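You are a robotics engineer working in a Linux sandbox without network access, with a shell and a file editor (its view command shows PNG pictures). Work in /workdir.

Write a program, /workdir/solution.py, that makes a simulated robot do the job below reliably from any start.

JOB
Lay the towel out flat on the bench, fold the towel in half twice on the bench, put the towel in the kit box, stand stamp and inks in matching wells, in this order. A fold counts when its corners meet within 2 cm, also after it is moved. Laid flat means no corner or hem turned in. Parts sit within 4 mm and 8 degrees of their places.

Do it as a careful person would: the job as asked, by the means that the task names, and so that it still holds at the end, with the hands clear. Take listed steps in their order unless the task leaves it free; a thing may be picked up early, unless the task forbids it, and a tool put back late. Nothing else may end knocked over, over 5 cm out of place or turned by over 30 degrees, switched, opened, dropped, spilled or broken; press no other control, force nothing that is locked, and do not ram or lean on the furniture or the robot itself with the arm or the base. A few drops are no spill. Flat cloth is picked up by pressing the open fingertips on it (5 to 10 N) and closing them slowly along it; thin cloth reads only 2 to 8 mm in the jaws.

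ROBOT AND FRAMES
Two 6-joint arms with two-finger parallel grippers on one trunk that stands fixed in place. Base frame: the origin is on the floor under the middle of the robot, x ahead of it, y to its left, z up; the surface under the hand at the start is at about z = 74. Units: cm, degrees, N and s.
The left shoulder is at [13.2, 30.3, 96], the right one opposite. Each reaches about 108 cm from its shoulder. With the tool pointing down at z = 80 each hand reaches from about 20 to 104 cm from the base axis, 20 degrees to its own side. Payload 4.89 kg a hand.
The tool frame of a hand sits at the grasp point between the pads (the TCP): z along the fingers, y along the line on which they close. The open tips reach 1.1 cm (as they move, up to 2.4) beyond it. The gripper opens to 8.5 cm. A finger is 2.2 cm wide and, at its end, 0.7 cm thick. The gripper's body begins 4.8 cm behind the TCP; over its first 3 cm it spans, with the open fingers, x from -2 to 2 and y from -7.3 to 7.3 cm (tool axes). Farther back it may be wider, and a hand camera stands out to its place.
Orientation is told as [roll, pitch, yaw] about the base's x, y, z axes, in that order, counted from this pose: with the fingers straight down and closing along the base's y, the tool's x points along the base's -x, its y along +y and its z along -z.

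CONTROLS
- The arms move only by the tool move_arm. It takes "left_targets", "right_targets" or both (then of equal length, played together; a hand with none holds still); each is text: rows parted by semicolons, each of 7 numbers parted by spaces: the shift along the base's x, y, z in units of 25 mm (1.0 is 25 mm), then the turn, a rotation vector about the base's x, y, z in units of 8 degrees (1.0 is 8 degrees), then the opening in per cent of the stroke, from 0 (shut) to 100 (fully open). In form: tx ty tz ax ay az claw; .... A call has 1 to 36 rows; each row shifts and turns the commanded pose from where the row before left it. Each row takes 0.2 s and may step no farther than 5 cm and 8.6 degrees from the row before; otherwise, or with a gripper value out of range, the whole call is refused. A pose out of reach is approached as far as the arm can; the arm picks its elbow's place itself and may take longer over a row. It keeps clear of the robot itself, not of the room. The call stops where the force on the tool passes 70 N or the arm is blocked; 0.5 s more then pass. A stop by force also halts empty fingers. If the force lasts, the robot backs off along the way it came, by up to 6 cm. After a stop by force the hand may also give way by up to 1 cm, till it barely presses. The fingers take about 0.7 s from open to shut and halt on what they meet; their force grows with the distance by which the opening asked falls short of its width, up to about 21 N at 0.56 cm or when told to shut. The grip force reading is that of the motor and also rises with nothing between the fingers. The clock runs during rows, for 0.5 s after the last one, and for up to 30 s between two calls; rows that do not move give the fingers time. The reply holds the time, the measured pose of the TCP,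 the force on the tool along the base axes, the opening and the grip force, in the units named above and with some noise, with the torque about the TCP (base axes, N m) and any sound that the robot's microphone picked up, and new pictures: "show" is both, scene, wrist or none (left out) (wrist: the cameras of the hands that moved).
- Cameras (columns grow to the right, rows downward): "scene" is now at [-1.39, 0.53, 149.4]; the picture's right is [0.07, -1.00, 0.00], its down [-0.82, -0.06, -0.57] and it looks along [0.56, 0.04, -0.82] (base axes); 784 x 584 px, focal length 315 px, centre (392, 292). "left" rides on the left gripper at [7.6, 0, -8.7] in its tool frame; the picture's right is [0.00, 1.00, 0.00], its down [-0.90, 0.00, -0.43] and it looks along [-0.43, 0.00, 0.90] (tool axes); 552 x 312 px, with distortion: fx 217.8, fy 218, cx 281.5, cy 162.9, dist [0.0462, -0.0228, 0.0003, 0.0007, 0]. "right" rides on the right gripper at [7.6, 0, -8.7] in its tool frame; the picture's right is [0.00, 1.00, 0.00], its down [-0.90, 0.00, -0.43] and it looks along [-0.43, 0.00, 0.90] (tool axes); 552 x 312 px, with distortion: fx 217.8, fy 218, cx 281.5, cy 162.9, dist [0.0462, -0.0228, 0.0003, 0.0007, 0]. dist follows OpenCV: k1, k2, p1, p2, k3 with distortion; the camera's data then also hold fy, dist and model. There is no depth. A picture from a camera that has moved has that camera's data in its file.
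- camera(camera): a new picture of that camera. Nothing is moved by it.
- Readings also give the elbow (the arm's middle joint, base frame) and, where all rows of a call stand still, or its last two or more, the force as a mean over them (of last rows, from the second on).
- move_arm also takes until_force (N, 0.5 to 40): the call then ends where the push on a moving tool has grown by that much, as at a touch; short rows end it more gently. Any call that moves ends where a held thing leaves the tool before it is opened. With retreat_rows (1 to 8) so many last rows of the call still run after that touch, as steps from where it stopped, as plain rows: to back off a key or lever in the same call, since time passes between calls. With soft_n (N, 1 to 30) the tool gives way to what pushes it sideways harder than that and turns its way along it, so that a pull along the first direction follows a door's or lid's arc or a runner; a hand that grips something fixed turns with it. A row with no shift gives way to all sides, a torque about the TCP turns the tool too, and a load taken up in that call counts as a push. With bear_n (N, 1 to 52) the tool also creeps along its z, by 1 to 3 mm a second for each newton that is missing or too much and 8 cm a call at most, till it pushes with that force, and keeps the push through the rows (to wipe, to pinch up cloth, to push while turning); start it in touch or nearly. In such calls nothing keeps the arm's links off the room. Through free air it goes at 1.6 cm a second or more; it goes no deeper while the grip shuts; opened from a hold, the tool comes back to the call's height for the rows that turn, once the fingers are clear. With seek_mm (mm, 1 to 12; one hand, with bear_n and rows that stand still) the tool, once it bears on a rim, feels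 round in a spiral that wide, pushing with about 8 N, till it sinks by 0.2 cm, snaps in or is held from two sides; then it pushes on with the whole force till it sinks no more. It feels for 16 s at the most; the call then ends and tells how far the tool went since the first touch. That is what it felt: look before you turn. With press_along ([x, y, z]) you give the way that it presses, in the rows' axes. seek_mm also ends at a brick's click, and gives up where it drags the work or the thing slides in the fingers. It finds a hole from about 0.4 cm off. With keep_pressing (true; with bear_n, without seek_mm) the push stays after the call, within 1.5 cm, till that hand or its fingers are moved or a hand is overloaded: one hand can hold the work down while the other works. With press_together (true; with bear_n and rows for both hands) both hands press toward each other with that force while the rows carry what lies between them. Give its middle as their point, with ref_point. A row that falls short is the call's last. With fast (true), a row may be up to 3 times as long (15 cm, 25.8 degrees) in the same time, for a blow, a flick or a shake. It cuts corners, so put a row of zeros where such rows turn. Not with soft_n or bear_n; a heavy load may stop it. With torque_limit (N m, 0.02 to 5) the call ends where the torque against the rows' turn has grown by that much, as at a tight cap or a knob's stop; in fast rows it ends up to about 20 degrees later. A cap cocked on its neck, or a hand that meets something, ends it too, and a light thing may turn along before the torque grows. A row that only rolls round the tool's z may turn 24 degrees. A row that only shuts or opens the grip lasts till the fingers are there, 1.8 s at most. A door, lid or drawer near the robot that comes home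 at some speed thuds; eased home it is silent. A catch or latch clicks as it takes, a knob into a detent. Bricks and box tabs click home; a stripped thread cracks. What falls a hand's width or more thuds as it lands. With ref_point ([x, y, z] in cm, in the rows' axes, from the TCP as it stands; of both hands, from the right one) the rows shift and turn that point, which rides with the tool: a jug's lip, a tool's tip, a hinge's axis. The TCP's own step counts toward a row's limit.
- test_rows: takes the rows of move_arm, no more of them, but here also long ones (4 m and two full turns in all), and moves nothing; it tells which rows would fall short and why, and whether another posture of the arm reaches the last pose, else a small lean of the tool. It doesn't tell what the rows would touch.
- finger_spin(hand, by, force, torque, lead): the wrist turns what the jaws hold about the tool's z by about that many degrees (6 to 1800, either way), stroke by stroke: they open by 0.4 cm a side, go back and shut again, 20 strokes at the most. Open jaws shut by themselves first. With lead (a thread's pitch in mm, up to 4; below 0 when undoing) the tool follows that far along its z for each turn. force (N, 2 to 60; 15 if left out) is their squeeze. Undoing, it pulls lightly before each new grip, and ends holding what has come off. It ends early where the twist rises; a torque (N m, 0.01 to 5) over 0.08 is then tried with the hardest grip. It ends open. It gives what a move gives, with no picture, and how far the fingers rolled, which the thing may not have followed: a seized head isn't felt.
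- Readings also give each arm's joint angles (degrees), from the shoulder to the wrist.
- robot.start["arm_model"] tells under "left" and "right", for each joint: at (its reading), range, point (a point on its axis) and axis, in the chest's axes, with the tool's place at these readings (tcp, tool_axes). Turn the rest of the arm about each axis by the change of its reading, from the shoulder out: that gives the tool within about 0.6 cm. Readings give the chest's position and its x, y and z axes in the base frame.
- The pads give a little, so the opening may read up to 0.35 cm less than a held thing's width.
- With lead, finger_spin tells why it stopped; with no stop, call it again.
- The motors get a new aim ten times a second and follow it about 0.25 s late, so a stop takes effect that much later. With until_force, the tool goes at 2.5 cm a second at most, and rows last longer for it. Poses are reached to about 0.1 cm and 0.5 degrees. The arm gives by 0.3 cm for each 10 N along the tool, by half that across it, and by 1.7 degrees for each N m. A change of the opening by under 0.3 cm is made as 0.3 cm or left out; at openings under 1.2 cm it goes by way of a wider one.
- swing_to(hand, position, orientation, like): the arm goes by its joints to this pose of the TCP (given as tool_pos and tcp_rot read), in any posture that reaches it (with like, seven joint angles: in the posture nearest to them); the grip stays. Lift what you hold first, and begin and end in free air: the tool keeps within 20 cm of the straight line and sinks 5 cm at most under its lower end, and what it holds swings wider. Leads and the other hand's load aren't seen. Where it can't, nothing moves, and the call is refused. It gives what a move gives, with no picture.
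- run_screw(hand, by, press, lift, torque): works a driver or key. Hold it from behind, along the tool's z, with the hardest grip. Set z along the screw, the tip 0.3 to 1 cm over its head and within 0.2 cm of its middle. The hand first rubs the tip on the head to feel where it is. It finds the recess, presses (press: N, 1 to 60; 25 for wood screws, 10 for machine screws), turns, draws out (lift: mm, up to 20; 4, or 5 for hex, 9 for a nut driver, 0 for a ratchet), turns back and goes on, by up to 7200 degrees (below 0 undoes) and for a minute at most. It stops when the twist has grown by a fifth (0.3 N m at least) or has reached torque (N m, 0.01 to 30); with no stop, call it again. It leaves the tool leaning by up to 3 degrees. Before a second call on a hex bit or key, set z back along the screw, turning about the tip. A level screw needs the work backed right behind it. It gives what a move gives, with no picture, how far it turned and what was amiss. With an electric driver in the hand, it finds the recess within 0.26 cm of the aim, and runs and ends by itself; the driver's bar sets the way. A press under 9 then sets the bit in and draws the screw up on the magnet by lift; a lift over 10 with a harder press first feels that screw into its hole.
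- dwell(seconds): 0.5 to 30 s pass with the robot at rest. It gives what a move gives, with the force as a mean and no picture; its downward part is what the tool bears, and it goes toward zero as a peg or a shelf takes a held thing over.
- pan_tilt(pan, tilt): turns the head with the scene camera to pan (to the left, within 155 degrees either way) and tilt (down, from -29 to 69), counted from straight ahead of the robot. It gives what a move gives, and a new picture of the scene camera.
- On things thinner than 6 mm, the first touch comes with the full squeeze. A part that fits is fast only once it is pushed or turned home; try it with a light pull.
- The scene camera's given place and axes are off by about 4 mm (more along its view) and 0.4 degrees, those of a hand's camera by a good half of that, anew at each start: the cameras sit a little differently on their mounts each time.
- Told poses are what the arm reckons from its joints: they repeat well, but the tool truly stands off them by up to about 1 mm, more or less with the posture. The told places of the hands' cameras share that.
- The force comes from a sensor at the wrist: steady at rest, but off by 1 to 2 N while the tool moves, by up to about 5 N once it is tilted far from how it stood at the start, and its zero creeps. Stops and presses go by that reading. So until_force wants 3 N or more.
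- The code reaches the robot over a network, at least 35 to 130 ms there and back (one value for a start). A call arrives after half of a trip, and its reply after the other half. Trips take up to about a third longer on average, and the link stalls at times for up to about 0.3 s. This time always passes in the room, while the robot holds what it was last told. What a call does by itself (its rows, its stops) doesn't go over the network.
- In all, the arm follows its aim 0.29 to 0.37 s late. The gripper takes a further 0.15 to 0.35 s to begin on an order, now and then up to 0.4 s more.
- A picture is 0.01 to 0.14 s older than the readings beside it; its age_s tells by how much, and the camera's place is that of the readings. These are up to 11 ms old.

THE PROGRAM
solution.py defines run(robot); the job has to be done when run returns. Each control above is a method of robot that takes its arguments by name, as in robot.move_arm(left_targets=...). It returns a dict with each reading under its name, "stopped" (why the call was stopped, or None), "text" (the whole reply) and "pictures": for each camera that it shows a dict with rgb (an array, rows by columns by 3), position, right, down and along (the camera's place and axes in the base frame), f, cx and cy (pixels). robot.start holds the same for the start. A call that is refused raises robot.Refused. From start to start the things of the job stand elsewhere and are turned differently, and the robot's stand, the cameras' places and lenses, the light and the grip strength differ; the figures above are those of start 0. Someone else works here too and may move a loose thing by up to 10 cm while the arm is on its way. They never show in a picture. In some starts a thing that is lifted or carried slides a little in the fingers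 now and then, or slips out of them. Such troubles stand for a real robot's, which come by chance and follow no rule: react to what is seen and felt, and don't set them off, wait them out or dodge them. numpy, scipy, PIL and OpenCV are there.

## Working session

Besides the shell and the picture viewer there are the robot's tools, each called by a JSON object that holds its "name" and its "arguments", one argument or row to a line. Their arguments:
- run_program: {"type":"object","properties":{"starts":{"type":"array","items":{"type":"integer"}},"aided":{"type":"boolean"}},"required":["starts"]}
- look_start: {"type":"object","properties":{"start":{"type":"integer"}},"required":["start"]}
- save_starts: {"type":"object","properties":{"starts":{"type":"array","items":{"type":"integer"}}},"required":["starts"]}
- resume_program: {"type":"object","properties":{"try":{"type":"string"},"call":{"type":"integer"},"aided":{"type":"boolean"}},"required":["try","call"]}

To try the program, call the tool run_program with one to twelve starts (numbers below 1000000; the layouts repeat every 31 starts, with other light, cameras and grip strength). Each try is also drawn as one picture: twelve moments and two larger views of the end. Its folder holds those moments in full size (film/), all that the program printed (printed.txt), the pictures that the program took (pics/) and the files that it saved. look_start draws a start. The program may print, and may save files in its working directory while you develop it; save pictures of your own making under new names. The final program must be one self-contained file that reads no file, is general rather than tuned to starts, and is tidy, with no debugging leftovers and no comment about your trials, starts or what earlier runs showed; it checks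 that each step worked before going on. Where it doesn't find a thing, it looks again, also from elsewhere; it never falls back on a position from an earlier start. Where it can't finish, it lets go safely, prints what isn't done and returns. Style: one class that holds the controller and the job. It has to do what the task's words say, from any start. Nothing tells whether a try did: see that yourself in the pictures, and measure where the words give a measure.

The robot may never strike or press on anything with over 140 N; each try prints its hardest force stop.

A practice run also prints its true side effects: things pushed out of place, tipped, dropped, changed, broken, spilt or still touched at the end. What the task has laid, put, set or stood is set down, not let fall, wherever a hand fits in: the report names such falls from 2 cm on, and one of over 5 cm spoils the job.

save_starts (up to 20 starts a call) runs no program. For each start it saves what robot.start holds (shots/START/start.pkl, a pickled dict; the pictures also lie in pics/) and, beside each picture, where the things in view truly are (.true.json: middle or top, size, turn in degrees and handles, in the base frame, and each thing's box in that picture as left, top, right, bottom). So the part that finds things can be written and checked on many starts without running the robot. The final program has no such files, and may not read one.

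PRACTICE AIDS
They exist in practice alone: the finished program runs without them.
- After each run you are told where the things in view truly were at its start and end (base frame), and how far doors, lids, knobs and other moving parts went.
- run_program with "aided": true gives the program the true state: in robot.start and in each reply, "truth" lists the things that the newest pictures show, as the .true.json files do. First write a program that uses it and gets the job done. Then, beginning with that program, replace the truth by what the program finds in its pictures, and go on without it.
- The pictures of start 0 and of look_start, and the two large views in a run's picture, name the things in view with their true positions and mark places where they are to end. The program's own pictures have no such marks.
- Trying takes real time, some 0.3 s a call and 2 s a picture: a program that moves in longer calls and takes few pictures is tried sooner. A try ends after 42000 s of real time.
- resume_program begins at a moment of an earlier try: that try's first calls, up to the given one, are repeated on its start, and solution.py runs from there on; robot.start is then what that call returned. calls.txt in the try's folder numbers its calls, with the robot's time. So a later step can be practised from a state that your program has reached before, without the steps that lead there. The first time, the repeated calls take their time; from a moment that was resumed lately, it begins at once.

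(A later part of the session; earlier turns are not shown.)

```bash
cd /workdir && cat dev/v144.py && cat dev/gaps.py && cat dev/z.py && cat dev/build.sh
```

```text
LAX=2.5; FLAT_BY=420; BAD=6; HEM_INSET=1.8; HEM_LEAN=0; CREASE_BITES.update({2:3.1,4:3.1})
pics=lambda j:[j.picture(h) for h in HANDS]
def _ridge(j,poses,c):
    if c.layers==1: return KitJob.pinch_ridge(j,poses,c)
    a,b=poses
    j.go({h:[j.shifted(p,z=76.5)] for h,p in poses.items()},opening=OPEN); j.settle(poses); k=C_(j); w=j.toward(c.heading)
    off=[(j.pose(b)[:2]-k[m,:2].mean(0))@w for m in(j.inner,~j.inner)]; w0=j.width(b)
    j.stroke(dict.fromkeys(poses,np.zeros(2)),0.,12,(4,11,4)); w=j.width(b),j.width(a); z=j.pose(b)[2]-74
    j.move({h:[j.shifted(poses[h],z=78)] for h in HANDS},step=1.); j.picture(b); log('>> LIFTED',j.n,b,'open',w0,'off',F_(off),'z %.2f'%z,*w,'>',j.width(b),j.width(a))
Dev.pinch_ridge=_ridge
def _flight(j,c,b,t):
    L=KitJob.flight(j,c,b,t)
    if c.layers==2 and STAND: L[:,4]=0
    return L
Dev.flight=_flight
def _release(j,op):
    j.ends={h:j.pose(h) for h in HANDS}
    if j.phase!='f2' or not STAND: return KitJob.release_ridge(j,op)
    way=j.toward(j.plan.berth.heading); j.settle(j.ends); j.stroke(dict.fromkeys(HANDS,way),5.,8,(4,4,1)); j.lift(HANDS,5,step=1.5); pics(j); K_(j,'free')
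    j.move({h:[j.aside(h,j.pose(h))] for h in HANDS})
Dev.release_ridge=_release
_fa=Dev.fold_across
def _across(j,c):
    c=_fa(j,c); w=j.toward(j.plan.berth.heading); m=sum(j.ends.values())[:2]/2
    return j.changed(c,middle=c.middle+((m-c.middle)@w)*w,heading=j.plan.berth.heading,drop=20.5,depth=23.6)
Dev.fold_across=_across
def _crease(j,poses,c):
    way,op=j.toward(c.heading),5.2; roll=j.roll_over(PAD_THICKNESS,op); a,b=poses
    poses={h:p+[*op/2*way,0,0,*-roll*way] for h,p in poses.items()}
    j.go({h:[j.shifted(p,z=77)] for h,p in poses.items()},opening=op); j.settle(poses); pics(j)
    j.stroke(dict.fromkeys(poses,way),0.,10,(4,9,3),PAD_THICKNESS); pics(j); log('>> SWEPT',j.n,b,j.width(b),j.width(a))
Dev.pinch_crease=_crease
VARS=[('','OPEN,STAND=%s,%s'%(o,s)) for s in(1,0) for o in (5.7,6.1,6.5)]
KEYS=[[-0.22, 0.33, 151.11], [-0.96, -0.54, 149.96], [-0.83, 1.59, 150.33], [-0.99, -2.21, 150.33], [-1.4, 0.65, 149.4], [-1.06, 1.16, 149.91], [0.12, 0.57, 151.89], [-1.02, 0.34, 149.86], [-0.78, -0.2, 150.17], [-0.72, 0.23, 150.26], [-0.73, 0.86, 150.2], [-0.24, 0.43, 151.09]]

BAD=3.2; Dev.phase=''; ROUGH_TOLERANCE=STRIP_TOLERANCE=PAD_TOLERANCE=9; Dev.inner=None
F_=lambda v:' '.join('%4.1f'%x for x in v)
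def C_(j): return np.array(j.truth['towel']['own_corners'])
def K_(j,tag):
    if 'towel' not in j.truth: return
    k=C_(j); p=j.plan; c=p.crease
    if j.phase=='f1':
        w=j.toward(p.berth.heading); A=np.array([[*w,0],[*j.leftward(w),0],[0,0,1]]); D=(k[::-1]-k)[j.inner]; s=str(r1(D@A.T)).replace(' ',''); D=D[None]
    else:
        k=k[j.order]; D=k[:,None]-k[None]; m=(j.pose('left')+j.pose('right'))/2
        if tag=='hang': u=j.unit((j.pose('left')-m)[:2]); q=np.c_[m[2]-k[:,2],abs((k[:,:2]-m[:2])@u)+8.6]
        else:
            o,w=(c.middle,j.toward(c.heading)) if tag in('pin','start') else (p.berth.end,j.toward(p.berth.heading)); q=abs((k[:,:2]-o)@np.c_[w,j.leftward(w)])+[0,8.6]
        d=q-q.mean(0); d=q-q[1:3].mean(0); s='len %s out %s at %s'%(F_(d[:,0]),F_(d[:,1]),F_(q[1:3].mean(0)))+(' z '+F_(k[:,2]-74.1) if tag!='hang' else '')
    log('>> K',j.phase+'.'+tag,j.n,s,'| %.1f/%.1f'%(np.linalg.norm(D[...,:2],axis=2).max(),np.linalg.norm(D,axis=2).max()),'| top',round(j.truth['towel']['top_z']-74,1),'w',*[j.width(h) for h in HANDS])
    if tag=='see' and np.linalg.norm(D[...,:2],axis=2).max()>BAD: j.bad=True
def around(name,pre=None,post=None):
    f=getattr(Dev,name)
    def wrapper(self,*a,**k):
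        if pre: pre(self,*a)
        r=f(self,*a,**k)
        if post: post(self,r,*a)
        return r
    setattr(Dev,name,wrapper)
I_=lambda v:str(np.round(v).astype(int).tolist()).replace(' ','')
def _pick(j,p,grasp):
    c=p.crease; j.phase={1:'f1',2:'f2',4:'bx'}[c.layers]; j.plan=p; j.leg=0; H=p.holds
    log('>> PLAN '+{OVER_BRINK:'brink',OVER_WALL:'wall',WITH_SWING:'swing'}.get(p.berth.profile,'down')+' %s>%s c%.1f sense %d/%d span %.1f drop %.1f'%(r1([*c.middle,c.heading]),I_([*p.berth.end,p.berth.heading]),p.cost,p.sense,c.sense,c.span,c.drop),*[I_([H[0][h].turn,H[0][h].lean,H[-1][h].lean,H[-1][h].tilt]) for h in HANDS])
    if 'towel' in j.truth:
        j.picture('scene'); under=(C_(j)[:,:2]-c.middle)@j.toward(c.heading)*p.sense>0
        if c.layers==1: j.inner=under
        if c.layers==2: j.order=[int(np.argmax((j.inner==i)&(under==b))) for i,b in((0,1),(1,1),(1,0),(0,0))]; K_(j,'start')
around('pick_up',_pick,lambda j,*a:j.phase!='f1' and K_(j,'pin'))
def _post(j,*a):
    if j.phase in('f2','bx') and j.leg==0: K_(j,'hang')
    j.leg=1
around('carry',None,_post)
def _seen(j,s,*a):
    j.bad=False; K_(j,'see'); b=j.box_round(s); j.keep('shape%03d'%j.n,dict(tag=j.phase,outline=s.outline,cut=s.cut,truth=j.truth.get('towel'),end=j.plan.berth.end,heading=j.plan.berth.heading))
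    if b: log('>> V',j.phase,j.n,'sides',F_(b.sides),'miss',F_(b.missing),'stray %.1f'%b.stray,'area %.0f'%s.area,'cut',s.cut.sum(),*(['depth %.1f'%j.depth_in_bay(s.outline).min()] if j.phase=='bx' else []))
    if j.bad: raise RuntimeError('truly bad')
around('checked',_seen)
def folds(j,shape):
    j.call('pan_tilt',pan=j.heading(j.site.centre+j.box.centre),tilt=48.)
    j.box_towel(j.fold_across(j.fold_lengthwise(shape))); log('>> BOXED',j.n,round(j.state['time']))
@guarded
def run(j):
    P=j.robot.start['pictures']['scene']['position']; D=np.linalg.norm(np.array(KEYS)-P,axis=1); j.idx=int(D.argmin() if D.min()<.03 else abs(P[0])*100+.5); j.var=j.idx%len(VARS); log('>> VAR',j.var); exec(VARS[j.var][1],globals())
    j.survey(); log('>> @site',j.site.centre,j.site.angle)
    try:
        j.phase=''; shape=j.lay_flat(); log('>> FLAT',j.n,'%d'%j.state['time']); folds(j,shape)
    except RuntimeError as e: log('>> ERR',j.n,str(e)[:100])
    except Late: log('>> ERR late')
class Late(Exception): pass
def _limited(self,*a):
    if not self.phase and self.state['time']>FLAT_BY: raise Late()
FLAT_BY=230
around('find_towel',_limited)
def _skew(j,s,*a):
    b=j.box_round(s); k=C_(j)
    if b: log('>> SKEW',j.n,'seen %+.1f %+.1f'%(j.gap(*b.corners[[0,2]])-58.49,j.gap(*b.corners[[1,3]])-58.49),'true %+.1f %+.1f'%(j.gap(k[0],k[2])-58.49,j.gap(k[1],k[3])-58.49),'top %.1f'%(j.truth['towel']['top_z']-74),'miss',F_(b.missing))
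around('scan',None,_skew)
def _lifted(j,r,poses,way):
    if j.phase!='f2': return
    a,b=poses
    j.go({h:[j.shifted(poses[h],z=79)] for h in HANDS},step=1.); j.picture(b); log('>> LIFTED',j.n,b,j.width(b),j.width(a))
_so=Dev.smooth_out
Dev.smooth_out=lambda j,s,t:_so(j,s,max(t,LAX))
LAX=0
Dev.limit=760
FLAT_BY=450
#!/bin/bash
# usage: build.sh [wrapper files]
cd /workdir; cat src/*.py > dev/core.py; cat dev/core.py "$@" > solution.py; python3 -m py_compile solution.py
python3 -c "import runpy; runpy.run_path(\"/workdir/solution.py\")"
```

```bash
cd /workdir && cat src/50_towel_hold.py
```

```text
    # ------------------------------------------------------------------ handling cloth

    def plan_grips(self, tips, bite=BITES[0], held=None):
        """The best way to pinch a tip with each of these hands, beside those `held`; or None."""
        options = {hand: list(self.grips_on(hand, tip, bite)) for hand, tip in tips.items()}
        options.update({hand: [grip] for hand, grip in (held or {}).items()})
        return self.cheapest(options, bite + 0.8)

    def grips_on(self, hand, tip, bite):
        """The ways to pinch a tip that leave the wrist free to turn it as far as planned.

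        One finger stands on the cloth and the other sweeps the tip toward it.
        """
        now, hem = self.pose(hand)[3], tip.hem
        for swing in (0, 15, -15, 30, -30, 42, -42):
            out = self.toward(self.heading(tip.out) + swing)
            across, turns, slant = self.leftward(out), np.zeros(2), 0.0
            if hem:
                slant = np.clip(np.degrees(np.arcsin(SIDE[hand] * out @ hem.left)), 0, 60)
                turns += hem.turn + self.wrap(self.heading(hem.out) - self.heading(out))
                turns[1] += hem.way * SIDE[hand] * slant
            inset = 2.2 * np.sin(np.radians(swing)) * min(abs(swing) / 45, 1)
            middle = tip.point + inset * across - (bite - 0.8) / 2 * out
            for pose in self.stances(hand, middle, out, 2.0, bite + 0.8):
                twist = abs(self.posture(hand, pose).twist + turns).max()
                if twist < WRIST_RANGE:
                    cost = (abs(swing) / 30 + (np.hypot(*pose[4:6]) / 30) ** 2 + twist / 600
                            + abs(pose[3] - now) / 900)
                    yield SimpleNamespace(pose=pose, out=out, bite=bite, cost=cost, tip=tip, slant=slant,
                                          hung_yaw=pose[3] + turns[0], last_yaw=pose[3] + turns[1])

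    def was_laid(self, tip):
        return any(self.gap(tip.point, place) < 6.5 for place in self.laid)

    def stances(self, hand, middle, out, roll, opening, ways=(1,)):
        """The poses that set both fingertips on the bench round a point, one further `out`.

        They lean across the jaws, away from the arm's base (way 1) or toward it (way -1).
        """
        feet = middle + np.outer((-1, 0, 1), (opening / 2 + 0.4) * out)
        if self.footing(feet) < 1.7:
            return
        outward = self.leftward(out)
        outward *= np.sign(outward @ (middle - self.arms[hand].base[:2]))
        for yaw, way in product(self.heading(out) + np.array([-90, 90]), ways):
            lean, across = 0 if way > 0 else 7, way * outward
            while lean < MAX_LEAN:
                heel = min(lean / 12, 1.0) * across
                pose = self.at(middle + heel, BENCH_Z, yaw, lean * across - roll * out)
                easy = self.comfortable(hand, self.shifted(pose, z=BENCH_Z + 2))
                if easy and self.headroom(pose, opening) > 0.5:
                    yield self.unwound(hand, pose)
                lean += 7 if easy or way < 0 or not lean else 2

    def close_up(self, grips):
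        """For each hand, a closer look at the tip that it is about to pinch."""
        poses = {hand: self.viewpoint(hand, grip.tip.point - grip.tip.out, 22, [grip.pose[3]])
                 for hand, grip in grips.items()}
        self.travel(poses, over=BENCH_Z + 8, opening=STROKE)
        return {hand: self.same_tip(self.silhouette([self.picture(hand)], grip.tip.point, 13, 0.07),
                                    grip.tip) for hand, grip in grips.items()}

    def same_tip(self, shape, tip, within=4.0):
        """A tip seen before, moved to where a closer view shows it."""
        tips = [other for other in (self.tips_of(shape) if shape else [])
                if self.gap(other.point, tip.point) < within and other.out @ tip.out > 0.2]
        if not tips:
            raise RuntimeError("the towel is not where it was")
        same = min(tips, key=lambda other: other.blunt + self.gap(other.point, tip.point) / 3)
        return self.changed(tip, point=same.point, out=tip.out if same.out @ tip.out > 0.85 else same.out)

    def pinch(self, grips, thickness=0.0):
        """Press the open fingertips on the cloth and shut them, the inner one staying in place."""
        self.touch_down({hand: grip.pose for hand, grip in grips.items()},
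                        {hand: grip.bite + 0.8 for hand, grip in grips.items()})
        force, rows = (10, 10) if thickness else (8, 7)
        self.stroke({hand: grip.out for hand, grip in grips.items()}, 0.0, force, (4, rows, 3),
                    thickness)
        self.lift(grips, 1.5, step=1.0)

    def touch_down(self, poses, openings):
        """Bring the hands over these poses and lower each until its fingertips rest there."""
        self.opening.update(openings)
        self.travel({hand: self.shifted(pose, z=BENCH_Z + 2.8) for hand, pose in poses.items()},
                    over=BENCH_Z + 9)
        self.settle(poses)

    def settle(self, poses):
        for hand, pose in poses.items():
            self.move({hand: [self.shifted(pose, z=BENCH_Z - 1.2)]}, step=0.4, ease=1, until_force=3.5)

    def stroke(self, ways, opening, force, timing, thickness=0.0):
        """Bear on the cloth and move the jaws, one finger staying put and one going its way.

        `timing` counts the rows before, during and after the jaws' motion.
        """
        before, during, after = timing
        rows = {}
        for hand, way in ways.items():
            widths = np.linspace(self.opening[hand], opening, during + 1)
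            widths = np.pad(widths, (before, after), "edge")
            shifts = widths / 2 - 0.005 * (-1) ** np.arange(len(widths))
            sinking = self.shortening(np.maximum(widths, widths[0]))
            changes = np.column_stack([np.outer(shifts, way), -sinking, 0 * widths,
                                       -np.outer(self.roll_over(thickness, widths), way)])
            rows[hand] = self.rows_along(hand, self.pose(hand) + changes - changes[0])
            rows[hand][:, 6] = 100 * widths[1:] / STROKE
            self.opening[hand] = opening
        if self.send(rows, bear_n=force)["stopped"] and during > 3:
            self.opening.update({hand: self.width(hand) for hand in ways})
            self.stroke(ways, opening, force, (before, during - 2, after), thickness)

    @staticmethod
    def roll_over(step, opening):
        """The roll that sets the outer fingertip lower than the inner one by this step."""
        return np.minimum(np.degrees(step / (opening + 0.7)), 16 * abs(step))

    @staticmethod
    def shortening(opening):
        """How far the fingertips draw back as the jaws open."""
        return 1.3 * (np.maximum(opening, 0) / STROKE) ** 2.5

    def lift(self, hands, by, **options):
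        return self.move({hand: [self.raised(self.pose(hand), by)] for hand in hands}, **options)

    def holding(self):
        return [hand for hand in HANDS if self.opening[hand] == 0 and self.width(hand) > 0.06]

    def carry(self, paths, **options):
        """A move with cloth in the hands, which must still be there afterwards."""
        self.go(paths, **options)
        if set(paths) - set(self.holding()):
            raise RuntimeError("the towel slipped from a hand")

    def laying_pose(self, hand, point, z, yaw, out):
        """A pose for setting an edge down with the fingers sloping along the cloth."""
        other, now = OTHER[hand], self.posture(hand, self.pose(hand)).twist
        beside = self.shifted(self.risen(other, z), point - self.pose(hand)[:2], z)
        for slope in (35, 28, 20, 10, 0):
            pose = self.leaned(hand, self.at(point, z, yaw, -slope * out))
            twist = now + self.wrap(self.posture(hand, pose).twist - now)
            excess = twist - np.clip(twist, -WRIST_RANGE, WRIST_RANGE)
            pose[3] -= excess
            if (abs(excess) < 12 and not self.posture(hand, pose).cramped
                    and not self.overhang(hand, self.shifted(pose, 2.5 * out))
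                    and self.room_between({hand: pose, other: beside}) > ARM_GAP
                    and min(self.headroom(self.shifted(pose, by), 1.6) for by in (0, 2 * out)) > 0.7):
                break
        return pose

    def release(self, outs, draw=3.5):
        """Open the hands and draw them out from under the cloth."""
        self.set_jaws(outs, 1.6)
        poses = {hand: self.pose(hand) for hand in outs}
        self.move({hand: [self.shifted(pose, (draw - 1) * outs[hand], pose[2] + 0.5),
                          self.shifted(pose, draw * outs[hand], pose[2] + 3),
                          self.at(pose[:2] + draw * outs[hand], BENCH_Z + 8, pose[3])]
                   for hand, pose in poses.items()}, step=2.5)
        self.shake_off(outs)

    def release_corners(self, hem, ahead):
        """Let go of two laid corners; one whose tip is doubled under is left standing."""
        outs = {hand: self.toward(self.pose(hand)[3] + 90) for hand in HANDS}
        outs = {hand: hem.way * np.sign(out @ ahead) * out for hand, out in outs.items()}
        self.laid = [self.pose(hand)[:2] + 1.3 * outs[hand] for hand in HANDS]
        tucked = [hand for hand in HANDS if self.width(hand) > DOUBLED and hem.way == hem.side]
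        if tucked:
            self.move({hand: [self.at(self.pose(hand)[:2] + 0.7 * outs[hand], BENCH_Z + 0.5,
                                      self.pose(hand)[3])] for hand in tucked})
        self.release({hand: out * (hand not in tucked) for hand, out in outs.items()})

    def shake_off(self, hands):
        """Open wide before rising, so that no cloth stays draped on a finger."""
        self.set_jaws(hands, STROKE)
        self.lift(hands, 5)

    def put_down(self):
        """Lower whatever cloth is held onto the bench and take the hands away."""
        poses = {hand: self.pose(hand) for hand in self.holding()}
        if any(pose[2] > BENCH_Z + (20 if self.elbow_room(pose[:2]) > 22 else 5) for pose in poses.values()):
            self.heap(max(poses, key=self.width))
        elif poses:
            self.move({hand: [self.shifted(pose, z=max(self.ground(pose, 3.0), BENCH_Z) + 3)]
                       for hand, pose in poses.items()}, step=3.0)
        self.set_jaws(HANDS, 3.0)
        self.move({hand: [self.risen(hand, BENCH_Z + 8)] for hand in HANDS})
        self.shake_off(HANDS)

    def heap(self, hand):
        """Carry the towel in one hand to the nearest free part of the bench, and lower it there."""
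        pose, points = self.risen(hand, BENCH_Z + 52), self.bench.grid.points[..., :2]
        cost = np.linalg.norm(points - pose[:2], axis=2)
        cost += 9 * np.maximum(16 - np.minimum(self.bench.clear, self.bench.inside), 0)
        for arm in (self.arms["left"], self.arms[hand]):
            cost += 9 * np.maximum(abs(np.linalg.norm(points - arm.base[:2], axis=2) - 65) - 25, 0)
        self.towel_near = points.reshape(-1, 2)[cost.argmin()]
        path = [pose, *(self.at(self.towel_near, z, pose[3]) for z in (pose[2], BENCH_Z + 4))]
        self.set_jaws([OTHER[hand]], STROKE)
        self.make_way(hand, path)
        self.move({hand: path}, step=3.0, ease=6)

    # ------------------------------------------------------------------ laying the towel flat

    def lay_flat(self):
        """Work on the towel until its outline is the whole rectangle, and give that outline.

        What is folded on top is scooped outward; what is tucked under comes on top when the
        towel is turned over.
        """
        areas, tolerance = [], 0.95
        for _ in range(30):
            try:
                shape = self.find_towel()
                if self.lies_open(shape):
                    shape, flat = self.smooth_out(shape, tolerance)
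                    if flat:
                        return self.square_up(shape)
                    tolerance = min(tolerance + 0.05, 1.3)
                areas.append(shape.area)
                stuck = len(areas) > 4 and max(areas[-4:]) < 1.03 * max(areas[:-4])
                pairs = [] if stuck and shape.area < 0.9 * TOWEL_AREA else self.likely_pairs(shape)
                if (pairs and pairs[0].doubt < 3 and not self.best_pair(pairs[:1])
                        and any(self.tug(shape, tip) for tip in pairs[0].ends)):
                    continue
                grips = self.best_pair(pairs)
                if grips:
                    self.spread(grips)
                else:
                    areas = []
                    self.draw_out(shape)
            except RuntimeError:
                self.put_down()
        raise RuntimeError("the towel would not lie flat")

    def lies_open(self, shape):
        sides, corners = self.misfit(shape, TOWEL_SHORT, TOWEL_LONG)
        return sides < 3.6 and corners < 4.2

    def draw_out(self, shape):
        """Take the likeliest corner in the left hand and trail the towel out from it."""
        def cost(grip):
            return (grip.tip.angle / 30 + 0.3 * grip.cost + 2 * self.misses_at(grip.tip)
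                    - self.gap(grip.tip.point, shape.centre) / 8)

        grips = [grip for tip in self.tips_of(shape) if self.clearance(tip.point) > 1.5
                 for grip in self.grips_on("left", tip, BITES[0])]
        if grips:
            self.take({"left": min(grips, key=cost)}, (3.4, 4.2, 5.4))
            self.trail()
        else:
            self.fetch(shape)

    def fetch(self, shape):
        """Take the towel by its middle and set it down where its corners can be got at."""
        grips = [SimpleNamespace(hand=hand, pose=pose, out=out, bite=6.0)
                 for hand in HANDS for out in self.toward(np.arange(0, 180, 30)).T
                 for pose in self.stances(hand, shape.centre, out, 0.0, 6.8)]
        grip = min(grips, key=lambda grip: np.hypot(*grip.pose[4:6]) + abs(grip.pose[3]) / 30, default=None)
        if grip is None:
            raise RuntimeError("the towel is out of reach")
        self.make_way(grip.hand, [grip.pose, self.raised(grip.pose, 45)])
        self.pinch({grip.hand: grip})
        self.lift([grip.hand], 45, step=3.0)
        self.put_down()

    def misses_at(self, tip):
        return sum(self.gap(tip.point, point) < 3 for point in self.misses)

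    def take(self, grips, bites=BITES):
        """Look closely and pinch, again where a hand gets no firm hold.  Gives the grips made."""
        held = {}
        for bite in bites:
            self.misses += [grip.tip.point for hand, grip in grips.items() if hand not in held]
            tips = self.close_up({hand: grip for hand, grip in grips.items() if hand not in held})
            grips = self.plan_grips(tips, bite, held) or self.plan_grips(
                {hand: self.changed(tip, point=tip.point - tip.out) for hand, tip in tips.items()}, bite, held)
            if grips is None:
                self.misses += 3 * [tip.point for tip in tips.values()]
                break
            self.pinch({hand: grips[hand] for hand in tips})
            held = {hand: grip for hand, grip in grips.items() if self.width(hand) > FIRM}
            if len(held) == len(grips):
                self.misses = []
                return grips
            self.release({hand: grip.out for hand, grip in grips.items() if hand not in held})
        raise RuntimeError("a corner could not be pinched")

    def trail(self):
        """Let the towel hang from the left hand, then lay it in a line toward the right one."""
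        def merit(line):
            spans = {hand: np.linalg.norm(line - arm.base[:2], axis=1)
                     for hand, arm in self.arms.items()}
            room = np.minimum(self.clearance(line), self.on_bench(line) + 1) - TRAIL_WIDTHS
            return 0.25 * self.gap(line[0], line[-1]) + min(
                2, room.min(), 90 - spans["left"][0], 95 - spans["left"][-1], 95 - spans["right"][-1])

        heads = [self.on_site(ahead, left) for ahead in (-9, -4, 1, 6) for left in (-29, -25, -21)]
        ways = [length * self.toward(self.site.angle + turn)
                for turn in (90, 80, 100, 70, 110, 60, 50) for length in (57, 52, 46)]
        tail, *_, head = max((np.linspace(head + way, head, len(TRAIL_WIDTHS))
                              for way in ways for head in heads), key=merit)
        start = self.pose("left")
        yaw = start[3] + np.clip(self.wrap(self.heading(head - tail) + 90 - start[3], 180), -60, 60)
        yaw = np.clip(yaw, -130, 110)
        high = BENCH_Z + TOWEL_DIAGONAL + 8
        rise = [self.shifted(start, z=high), self.at(tail, high, yaw), self.at(tail, high - 8, yaw)]
        self.make_way("left", rise + [self.at(head, BENCH_Z + 1.5, yaw)])
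        self.carry({"left": rise}, step=4.0, ease=6)
        self.carry({"left": [self.at(head, BENCH_Z + 1.5, yaw)]}, step=3.0, ease=5)
        self.release({"left": self.unit(head - tail)})
        self.towel_near, self.laid = self.site.centre, [head]

    def plan_pair(self, tips, way):
        """Grips on the two ends of what may be a hem, to lay it near or far; or None."""
        left = self.unit(tips["left"].point - tips["right"].point)
        ahead = -self.leftward(left)
        side = FAR if (tips["left"].out + tips["right"].out) @ ahead > 0 else NEAR
        hem = SimpleNamespace(left=left, out=side * ahead, side=side, way=way,
                              turn=self.wrap(self.heading(self.site.left) - self.heading(left)))
        return self.plan_grips({hand: self.changed(tip, hem=hem) for hand, tip in tips.items()})

    def doubt(self, shape, first, second):
        """How unlikely two tips are to be the ends of a long hem or, less useful, of a diagonal."""
        span, share = self.gap(first.point, second.point), shape.area / TOWEL_AREA
        beside = (shape.outline - first.point) @ self.leftward(self.unit(second.point - first.point))
        as_hem = (max(TOWEL_LONG - 4 - span, 3 * (span - TOWEL_LONG - 0.5), 0) / 4
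                  + max(min(beside.max(), -beside.min()) - 3, 0) / (16 if share > 0.5 else 6)
                  + 1.6 * (0.7 - self.runs_with_weave(shape, first.point, second.point))
                  + 2 * (share < 0.33))
        as_diagonal = 1.7 + 2 * (share > 0.5) + max(TOWEL_DIAGONAL - 7 - span, 0) / 4
        return min(as_hem, as_diagonal) + sum(0.8 * tip.blunt + 0.2 * self.misses_at(tip)
                                              for tip in (first, second))

    def likely_pairs(self, shape):
        """Pairs of tips to spread the towel by, the most promising first; rather not those just laid."""
        pairs, wide_open = [], shape.area > 0.65 * TOWEL_AREA
        for ends in combinations([tip for tip in self.tips_of(shape) if tip.angle < 147], 2):
            first, second = (tip.point for tip in ends)
            if (self.gap(first, second) > TOWEL_SHORT + 3
                    or wide_open and abs((first - second) @ self.site.left) > TOWEL_SHORT - 2):
                nearness = (shape.centre - (first + second) / 2) @ self.site.ahead
                doubt = self.doubt(shape, *ends) + wide_open * nearness / 20
                pairs.append(SimpleNamespace(ends=ends, doubt=doubt + 1.5 * all(map(self.was_laid, ends))))
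        return sorted(pairs, key=lambda pair: pair.doubt)

    def best_pair(self, pairs):
        """Grips on the most promising pair of tips that the hands can take; or None."""
        best, least = None, 4.5
        for pair in pairs:
            for left, right in permutations(pair.ends):
                if pair.doubt > least or self.unit(left.point - right.point) @ self.site.left < -0.2:
                    continue
                grips = self.plan_pair({"left": left, "right": right}, NEAR)
                if grips:
                    cost = pair.doubt + 0.1 * sum(grip.cost for grip in grips.values())
                    if cost < least:
                        best, least = grips, cost
        return best

    def tug(self, shape, tip):
        """Draw a tip toward the site if no hand has room or reach for it.  True if that was done."""
        reach = min(self.gap(tip.point, arm.base) for arm in self.arms.values())
        if (self.elbow_room(tip.point + tip.out) > 3 and reach < 95) or self.misses_at(tip) > 1:
            return False
        self.misses.append(tip.point)
        way = self.unit(self.site.centre - tip.point)
        for depth, share, hand in product((13, 9), (0.0, 0.5, 1.0), HANDS):
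            track = tip.point + depth * self.unit((1 - share) * way - share * tip.out) + np.outer((0, 6), way)
            if (cv2.pointPolygonTest(np.float32(shape.outline), tuple(track[0]), True) > 3
                    and self.elbow_room(track).min() > 3 and self.shove({hand: track})):
                return True
        return False

    def tauten(self, most, shares):
        """Draw the hands apart until the cloth pulls.  Gives the span at which it is just taut."""
        across = (self.pose("left") - self.pose("right"))[:2]
        extra = most * self.unit(across) - across
        self.move({hand: [self.shifted(self.pose(hand), SIDE[hand] * share * extra)]
                   for hand, share in shares.items()},
                  step=0.4 * max(shares.values()) ** 1.5, ease=1, until_force=3)
        return self.gap(*map(self.pose, HANDS)) - 1.2

    def spread(self, grips):
        """Hang the towel from two corners, pull it taut, and lay it on the site."""
        grips = self.take(grips)
        hem, starts = grips["left"].tip.hem, {hand: self.pose(hand) for hand in HANDS}
        span = self.gap(*starts.values()) - 1.5
        aside, paths = min(span - TOWEL_LONG + 5, 0) / 2, {}
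        for hand, grip in grips.items():
            hung = self.at(self.on_site(0, aside + SIDE[hand] * span / 2), BENCH_Z, grip.hung_yaw)
            paths[hand] = self.arc(starts[hand], hung, ((0.2, 20), (1, TOWEL_SHORT + 4)))
        self.carry(paths, step=3.5, ease=6)
        span = self.tauten(TOWEL_DIAGONAL, {"left": 1.0, "right": 0.0})
        if self.holding() == ["left"] or (span < TOWEL_SHORT and len(self.holding()) == 2):
            self.set_jaws(["right"], STROKE)
            self.trail()
            return
        berth = self.berth(grips, span)
        self.fling(grips, span, berth)
        for hand, grip in grips.items():
            places = berth.middle + SIDE[hand] * np.outer(np.arange(span / 2, 12, -0.5), berth.left)
            out = -self.toward(self.heading(berth.ahead) - SIDE[hand] * grip.slant)
            place = next((place for place in places if self.elbow_room(place + 3 * out) > 2.6), places[-1])
            last = self.laying_pose(hand, place, BENCH_Z + 1.0, grip.last_yaw + berth.turn, out)
            free = self.clearance(np.linspace(self.pose(hand), last, 12)[4:]).min() > 2.0
            paths[hand] = self.arc(self.pose(hand), last, ((0.89, 3.0) if free else (1, 8.0), (1, 1.0)))
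        self.carry(paths, step=2.5, ease=3)
        self.release_corners(hem, berth.ahead)
        self.towel_near = self.site.centre
        if span < TOWEL_LONG and hem.side == FAR:
            self.iron([SimpleNamespace(point=place, size=1.0, out=self.unit(SIDE[hand] * berth.left - berth.ahead))
                       for hand, place in zip(HANDS, self.laid)])

    def berth(self, grips, span):
        """Where to lay the line between the hands: a hem on the site, a diagonal where it has room."""
        def placed(drop, turn=0, ahead=0, left=0):
            angle = self.site.angle + turn
            return SimpleNamespace(middle=self.on_site(ahead, left) + (PAD_SHORT - drop) * self.toward(angle),
                                   ahead=self.toward(angle), left=self.toward(angle + 90), turn=turn, drop=drop)

        def trouble(berth):
            margins = []
            for hand, grip in grips.items():
                tips = berth.middle + [SIDE[hand] * (span / 2 + 2.5) * berth.left,
                                       SIDE[hand] * 9 * berth.left + berth.drop * berth.ahead]
                twist = self.posture(hand, self.at(tips[0], BENCH_Z, 0.0)).twist + grip.last_yaw + berth.turn
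                margins += [*self.elbow_room(tips) - 4, (WRIST_RANGE - abs(twist)) / 2,
                            *0.6 * (102 - np.linalg.norm(tips - self.arms[hand].base[:2], axis=1))]
            return np.exp(-0.6 * np.array(margins)).sum() + abs(berth.turn) / 60

        if span < TOWEL_LONG:
            return placed(TOWEL_SHORT - 2.2)
        return min((placed(TOWEL_AREA / TOWEL_DIAGONAL, *change)
                    for change in product(range(-28, 15, 7), range(-6, 10, 3), range(-6, 10, 3))), key=trouble)

    def fling(self, grips, span, berth):
        """Swing the hanging towel out and back down, so that its free hem lands trailing."""
        reach = min(berth.drop + 6.5, self.bench.depth - 8 - berth.middle @ self.bench.back)
        paths = {}
        for hand, grip in grips.items():
            place = berth.middle + reach * berth.ahead + SIDE[hand] * (span - 0.6) / 2 * berth.left
            farthest = self.allowed(hand, self.at(place, BENCH_Z + berth.drop + 4.3, grip.hung_yaw + berth.turn))
            paths[hand] = [self.raised(self.shifted(farthest, ahead * berth.ahead), up) for ahead, up in FLING]
        self.carry({hand: path[:1] for hand, path in paths.items()}, step=3.0, ease=5)
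        self.play({hand: self.pose(hand) + path[1:] - path[0] for hand, path in paths.items()},
                  [1] * (len(FLING) - 1), fast=True)
```

```bash
cd /workdir && cat src/40_towel_see.py src/55_smooth.py
```

```text
    # ------------------------------------------------------------------ seeing the towel

    def cloth_layers(self, picture):
        """The picture repainted in three layers: what is not wood, what surely is, and the stripes."""
        rgb = cv2.GaussianBlur(picture.rgb, (0, 0), 0.9)
        warmth = self.warmth(rgb)
        calm = cv2.GaussianBlur(warmth, (0, 0), 1.0)
        wood = ndimage.binary_erosion(calm > WOOD_WARMTH - 0.11)
        seeds = np.int32(wood + 2 * ndimage.binary_erosion(calm < WOOD_WARMTH - 0.28))
        relief = np.dstack([100 + 350 * warmth, 120 * np.log(rgb[..., 2] + 30) - 430, 0 * warmth])
        labels = cv2.watershed(np.uint8(np.clip(relief, 0, 255)), seeds)[1:-1, 1:-1]
        cloth = np.pad((labels == 2) + 0.5 * (labels < 0), 1, mode="edge")
        layers = np.float32(np.dstack([cloth, wood, np.log(picture.rgb[..., 0] + 10)]))
        return self.changed(picture, rgb=layers)

    def silhouette(self, pictures, near, half, cell):
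        """The towel's outline from above, and where it runs out of sight; None if it isn't seen."""
        grid = self.grid_around(near, half, cell, BENCH_Z + 0.25)
        inside = self.on_bench(grid.points)
        cloth, weights, weave = 0.0, 0.0, 0.0
        for picture in pictures:
            layers, valid = self.sample(self.cloth_layers(picture), grid.points)
            top = np.uint8(inside > 3.5)
            wood = cv2.findNonZero(np.uint8(valid & (layers[..., 1] > 0.5) & (inside > -4)))
            if wood is not None:
                cv2.fillConvexPoly(top, cv2.convexHull(wood), 1)
            ray = grid.points - picture.position
            weight = valid * ray[..., 2] ** 4 / (ray ** 2).sum(axis=2) ** 4
            cloth += weight * layers[..., 0] * top
            weights += weight
            weave += weight * self.weave_of(layers, cell)
        mask = ndimage.binary_fill_holes(self.largest(self.tidied(cloth > 0.5 * weights, 1, 1)))
        area = mask.sum() * cell ** 2
        if area < 0.7 * half:
            return None
        contour = max(cv2.findContours(np.uint8(mask), cv2.RETR_EXTERNAL, cv2.CHAIN_APPROX_NONE)[0],
                      key=len)[:, 0, ::-1]
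        outline = self.evened(grid.origin + cell * contour)
        unseen = np.pad(weights[1:-1, 1:-1] == 0, 1, constant_values=True)
        unseen = np.float32(ndimage.binary_dilation(unseen, iterations=4))
        return SimpleNamespace(outline=outline, cut=self.read(grid, unseen, outline) > 0, area=area,
                               centre=grid.points[mask][:, :2].mean(axis=0), grid=grid,
                               pictures=pictures,
                               weave=ndimage.gaussian_filter(weave, 1.5 / cell))

    def weave_of(self, layers, cell):
        """Which way the stripes run, as complex numbers whose phase is four times their angle."""
        slope = np.dstack(np.gradient(cv2.GaussianBlur(layers[..., 2], (0, 0), 0.2 / cell))) @ [1, 1j]
        within = cv2.erode(np.uint8(layers[..., 0] > 0.5), self.disc(round(0.9 / cell)))
        return within * abs(slope) * np.exp(4j * np.angle(slope))

    def runs_with_weave(self, shape, start, end):
        """Near 1 if the stripes beside a line follow it all the way, as by an uncovered hem."""
        line, aside = np.linspace(start, end, 24)[3:-3], self.leftward(self.unit(end - start))
        weave = self.read(shape.grid, shape.weave, [line + 2.5 * aside, line - 2.5 * aside])
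        agreement = weave * np.exp(-4j * np.radians(self.heading(end - start)))
        return float((agreement.real / (abs(weave) + 0.03 * abs(weave).max() + 1e-30)).mean(axis=1).max())

    @staticmethod
    def evened(contour):
        """A closed contour, smoothed, running anticlockwise in even steps."""
        if cv2.contourArea(np.float32(contour), oriented=True) < 0:
            contour = contour[::-1]
        contour = ndimage.gaussian_filter1d(contour, 1.0, axis=0, mode="wrap")
        contour = np.vstack([contour, contour[0]])
        way = np.concatenate([[0], np.cumsum(np.linalg.norm(np.diff(contour, axis=0), axis=1))])
        steps = np.arange(0, way[-1], OUTLINE_STEP)
        return np.column_stack([np.interp(steps, way, column) for column in contour.T])

    def tips_of(self, shape):
        """The points of an outline, each with its outward way and how like a corner it is."""
        def arms(length):
            count = round(length / OUTLINE_STEP)
            return (self.unit(np.roll(shape.outline, sign * count, axis=0) - shape.outline)
                    for sign in (1, -1))

        def angles(length):
            back, on = arms(length)
            return np.degrees(np.arctan2(*back.T[::-1]) - np.arctan2(*on.T[::-1])) % 360

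        angle = (angles(1.4) + angles(3.0)) / 2
        out = self.unit(np.subtract(*arms(3.0)) @ [[0, 1], [-1, 0]])
        span = round(5 / OUTLINE_STEP)
        peaks = ((angle == ndimage.minimum_filter1d(angle, span, mode="wrap")) & (angle < 160)
                 & ~ndimage.maximum_filter1d(shape.cut, span, mode="wrap"))
        return [SimpleNamespace(point=shape.outline[i], out=out[i], angle=angle[i], hem=None,
                                blunt=np.clip((0.6 * angle[i] + 0.4 * wide - 100) / 25, 0, 3))
                for i, wide in zip(np.flatnonzero(peaks), angles(8.0)[peaks])]

    def look_at(self, target, distance, yaws=(-90, 0, 90)):
        """A picture of a place on the bench, by the left hand unless that is far from it."""
        spans = {hand: self.gap(target, self.arms[hand].base) for hand in HANDS}
        hand = "left" if 30 < spans["left"] < max(85, spans["right"] + 8) else "right"
        self.travel({hand: self.viewpoint(hand, target, distance, yaws)}, opening=STROKE)
        return self.picture(hand)

    def find_towel(self, distance=52):
        """The whole outline of the towel, from as many pictures as that takes."""
        near = self.towel_near
        for _ in range(2):
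            pictures, target = [], near + [0.0, (distance - 36) / 2]
            for _ in range(4):
                pictures.append(self.look_at(target, distance))
                shape = self.silhouette(pictures, near, 55, 0.15)
                if shape is None or shape.cut.sum() < 4:
                    break
                hidden = shape.outline[shape.cut]
                worst = max(hidden, key=lambda p: min(self.gap(p, one.position) for one in pictures))
                target = 0.7 * worst + 0.3 * shape.centre
            if shape is not None:
                self.towel_near = shape.centre
                return shape
            near = self.map_room().towel
        raise RuntimeError("the towel was not found")

    def overhead(self, hand, point, yaw):
        """The pose whose camera stands straight above a point, or as nearly as the arm allows."""
        outward = self.unit(point - self.arms[hand].base[:2])
        for strain in range(50):
            pose = self.at(point, 0.0, yaw, 3 * min(strain, 12) * outward)
            pose[:3] = np.append(point - max(strain - 12, 0) * outward, BENCH_Z + 25)
            pose[:3] -= self.turn_of(pose).apply(CAMERA_MOUNT)
            if self.posture(hand, pose).spare > 1.2:
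                break
        return pose

    def scan(self, shape):
        """An outline seen anew from above its corners, where raised cloth can't hide a gap."""
        pictures, hands_at = [], self.pose("left")[:2] + self.pose("right")[:2]
        for pair in sorted(self.corners_of(shape).values(),
                           key=lambda pair: self.gap(pair["left"].point + pair["right"].point, hands_at)):
            self.travel({hand: self.overhead(hand, corner.point + corner.aside, self.site.angle - 90 * SIDE[hand])
                         for hand, corner in pair.items()}, opening=STROKE)
            pictures += map(self.picture, HANDS)
        seen = self.silhouette(pictures, shape.centre, 40, 0.1)
        if seen and not seen.cut.any():
            return seen
        shape = self.find_towel()
        return self.silhouette(pictures + shape.pictures, shape.centre, 40, 0.1) or shape

    def box_round(self, shape):
        """The rectangle along an outline's sides, anticlockwise from far left, and its flaws."""
        outline = shape.outline
        rough = self.evened_corners(cv2.boxPoints(cv2.minAreaRect(np.float32(outline))))
        sides = []
        for start, end in zip(rough, np.roll(rough, -1, axis=0)):
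            along = self.unit(end - start)
            way, depth = ((outline - start) @ np.column_stack([along, self.leftward(along)])).T
            own = outline[(way > 3) & (way < self.gap(start, end) - 3) & (depth < depth.max() / 2)]
            if len(own) < 10:
                return None
            sides.append(cv2.fitLine(np.float32(own), cv2.DIST_HUBER, 0.2, 0.01, 0.01).reshape(2, 2))
        corners = np.array([self.crossing(sides[i - 1], sides[i]) for i in range(4)])
        far_left = (corners - shape.centre) @ (self.site.ahead + self.site.left)
        corners = np.roll(corners, -far_left.argmax(), axis=0)
        strays = [cv2.pointPolygonTest(np.float32(corners), tuple(point), True) for point in outline]
        return SimpleNamespace(
            corners=corners, sides=np.linalg.norm(np.roll(corners, -1, axis=0) - corners, axis=1),
            missing=np.array([np.linalg.norm(outline - corner, axis=1).min() for corner in corners]),
            stray=np.abs(strays).max())

    @staticmethod
    def evened_corners(corners):
        return corners if cv2.contourArea(corners, oriented=True) > 0 else corners[::-1]

    @staticmethod
    def crossing(first, second):
        """Where two lines, each a direction and a point, meet."""
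        way = np.linalg.lstsq(np.column_stack([first[0], -second[0]]), second[1] - first[1],
                              rcond=None)[0]
        return np.array(first[1] + way[0] * first[0], float)

    def corners_of(self, shape):
        """The corners of the rectangle round an outline, as tips by side and by hand."""
        box, corners = self.box_round(shape), {NEAR: {}, FAR: {}}
        if box is None:
            raise RuntimeError("the towel has lost its shape")
        for rank, (side, hand) in enumerate(((FAR, "left"), (NEAR, "left"),
                                             (NEAR, "right"), (FAR, "right"))):
            before, point, after = box.corners[(rank + np.arange(-1, 2)) % 4]
            aside, ahead = self.unit(point - np.roll([before, after], rank, axis=0))
            corners[side][hand] = SimpleNamespace(point=point, aside=aside, ahead=ahead,
                                                  out=self.unit(aside + ahead), hem=None,
                                                  size=box.missing[rank])
        return corners

    def misfit(self, shape, deep, wide):
        """How far an outline is from a rectangle of this size on the site: in sides, in corners."""
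        box = self.box_round(shape)
        if box is None:
            return np.inf, np.inf
        return abs(box.sides - [deep, wide, deep, wide]).max(), max(box.stray, box.missing.max())


    # ------------------------------------------------------------------ smoothing

    def smooth_out(self, shape, tolerance):
        """Sweep out turned edges while that helps.  Gives the outline, and whether it is flat."""
        if not self.well_placed(shape) and self.slide(shape):
            shape = self.find_towel()
        totals = [np.inf, np.inf]
        while True:
            shape = self.scan(shape)
            if not self.lies_open(shape):
                return shape, False
            flaws = [flaw for flaw in self.flaws_of(shape) if flaw.size > 0.75]
            flat = all(flaw.size < tolerance for flaw in flaws)
            totals.append(sum(flaw.size for flaw in flaws))
            if not flaws or totals[-1] > 0.8 * totals[-2 if flat else -3]:
                return shape, flat
            self.iron(flaws)

    def square_up(self, shape):
        """Stretch the shorter diagonal of a towel that is pulled askew.  Gives its new outline."""
        for _ in range(3):
            corners = self.box_round(shape).corners
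            short, long = sorted((corners[[0, 2]], corners[[1, 3]]), key=lambda ends: self.gap(*ends))
            skew, way = self.gap(*long) - self.gap(*short), self.unit(short[0] - short[1])
            if skew < 0.6 or not any(
                    self.shove({hand: end + SIDE[hand] * np.outer([-inset, 0.45 + 0.4 * skew - inset], way)
                                for hand, end in zip(HANDS, short)}, rows=5) for inset in (4.5, 8, 12)):
                break
            shape = self.scan(shape)
        return shape

    def well_placed(self, shape):
        """Whether an open towel lies clear on the bench, with room for the hands at its corners."""
        room = min(self.clearance(shape.outline).min(), self.on_bench(shape.outline).min() - 1)
        return self.gap(shape.centre, self.site.centre) < 1.5 or (
            room > 1.0 and all(self.plan_pair(pair, -side) for side, pair in self.corners_of(shape).items()))

    def flaws_of(self, shape):
        """Where an open towel's corners and sides should end, which way, and how much they lack."""
        box = self.box_round(shape)
        lacks = np.maximum(np.tile([TOWEL_SHORT, TOWEL_LONG], 2) - box.sides - 0.6, 0)
        for i, (corner, size) in enumerate(zip(box.corners, box.missing)):
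            along = self.unit(box.corners[i - 3] - corner)
            out = -self.leftward(along)
            crease = shape.outline[np.linalg.norm(shape.outline - corner, axis=1) < 1.1 * size + 0.1]
            yield SimpleNamespace(point=corner, size=size,
                                  out=self.unit(corner - crease.mean(axis=0) + 0.3 * (out - along)))
            way, notch = ((shape.outline - corner) @ np.column_stack([along, -out])).T
            lack = np.interp(way, [0, box.sides[i]], [lacks[i - 1], lacks[i - 3]])
            ends = np.linspace(5, box.sides[i] - 5, 3 + i % 2)
            for first, last in zip(ends, ends[1:]):
                own = (way > first) & (way < last) & (notch < 12)
                worst = np.argmax(np.where(own, notch - 0.05 * abs(way - (first + last) / 2), -np.inf))
                yield SimpleNamespace(point=corner + way[worst] * along + lack[worst] * out, out=out,
                                      size=0.7 * (notch[worst] + lack[worst]))

    def pressings(self, hand, points):
        """The ways for the shut fingertips to go from point to point on the bench without turning."""
        now, heading = self.pose(hand)[3], self.heading(points[1] - points[0])
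        lean = 1.05 * max((self.leaned(hand, self.at(point, BENCH_Z + 2, 0.0))[4:6] for point in points),
                          key=np.linalg.norm)
        for turn in (-90, 90, 0, 180):
            pose = self.unwound(hand, self.at(points[0], BENCH_Z, heading + turn, lean))
            pose[2] += abs(self.turn_of(pose).as_matrix()[2, :2]) @ FINGERTIP_HALVES
            last = self.shifted(pose, points[1] - points[0])
            if all(self.comfortable(hand, end, 0.4) and self.headroom(end, 0.0) > 0.6
                   for end in (pose, last)):
                yield SimpleNamespace(pose=pose, last=last,
                                      cost=(turn % 180 == 0) + abs(pose[3] - now) / 300)

    def iron(self, flaws):
        """Share flaws out between the hands, and work on two at a time where there is room."""
        queues = {hand: [] for hand in HANDS}
        for flaw in flaws:
            leftish = (flaw.point - self.site.centre) @ self.site.left > 0
            for hand in HANDS if leftish else HANDS[::-1]:
                stands = list(self.ironing_stands(hand, flaw))
                if stands:
                    queues[hand].append(stands)
                    break
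        while any(queues.values()):
            options = {hand: queue[0] for hand, queue in queues.items() if queue}
            stands = self.cheapest(options, STROKE) or self.cheapest(dict([options.popitem()]), STROKE)
            self.iron_at(stands)
            for hand in stands:
                queues[hand].pop(0)

    def ironing_stands(self, hand, flaw):
        """The poses in which a hand's wide open fingers straddle a turned edge."""
        crease, behind = flaw.point - flaw.size * flaw.out, max(3.7 - flaw.size, flaw.size - 1.2)
        for swing in (0, 20, -20, 38, -38):
            out = self.toward(self.heading(flaw.out) + swing)
            for pose in self.stances(hand, crease - behind * out, out, 0.0, 6.0):
                cost = abs(swing) + np.hypot(*pose[4:6]) + abs(pose[3] - self.pose(hand)[3]) / 30
                yield SimpleNamespace(pose=pose, out=out, cost=cost, flaw=flaw)

    def iron_at(self, stands):
        """Pin the cloth with one finger, and sweep it outward with the other."""
        roll = self.roll_over(-HOVER, 1.2)
        self.touch_down({hand: stand.pose - [*3.0 * stand.out, 0, 0, *roll * stand.out]
                         for hand, stand in stands.items()}, dict.fromkeys(stands, 1.2))
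        self.stroke({hand: stand.out for hand, stand in stands.items()}, 7.2, 5, (1, 8, 4), -HOVER)
        self.lift(stands, 7, step=1.5, opening=STROKE)

    def slide(self, shape):
        """Press on both ends of the open towel and slide it onto the site.  False if it can't."""
        corners = self.box_round(shape).corners
        middle, left = corners.mean(axis=0), self.unit([1, 1, -1, -1] @ corners)
        leading = np.sign((self.site.centre - middle) @ self.site.ahead)
        for lead, half in product((9 * leading, 0, -9 * leading), (18, 13)):
            if self.shove({hand: [middle - lead * self.leftward(left) + SIDE[hand] * half * left,
                                  self.on_site(lead, SIDE[hand] * half)] for hand in HANDS}):
                self.laid = [self.on_site(*np.array([-self.leftward(left), left]) @ (place - middle))
                             for place in self.laid]
                self.towel_near = self.site.centre
                return True
        return False

    def shove(self, tracks, rows=13):
        """Press shut fingertips on the cloth and slide them from point to point, if the arms can."""
        stands = self.cheapest({hand: list(self.pressings(hand, track)) for hand, track in tracks.items()}, 0.0)
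        if stands:
            self.travel({hand: self.raised(stand.pose, 0.9) for hand, stand in stands.items()},
                        over=BENCH_Z + 8, opening=0.0)
            self.play({hand: self.pose(hand) + np.outer([0, 1, 1], stand.last - stand.pose)
                       for hand, stand in stands.items()}, [4, rows, 1], bear_n=4, press_along=[0, 0, -1])
            self.lift(stands, 7)
        return bool(stands)
```

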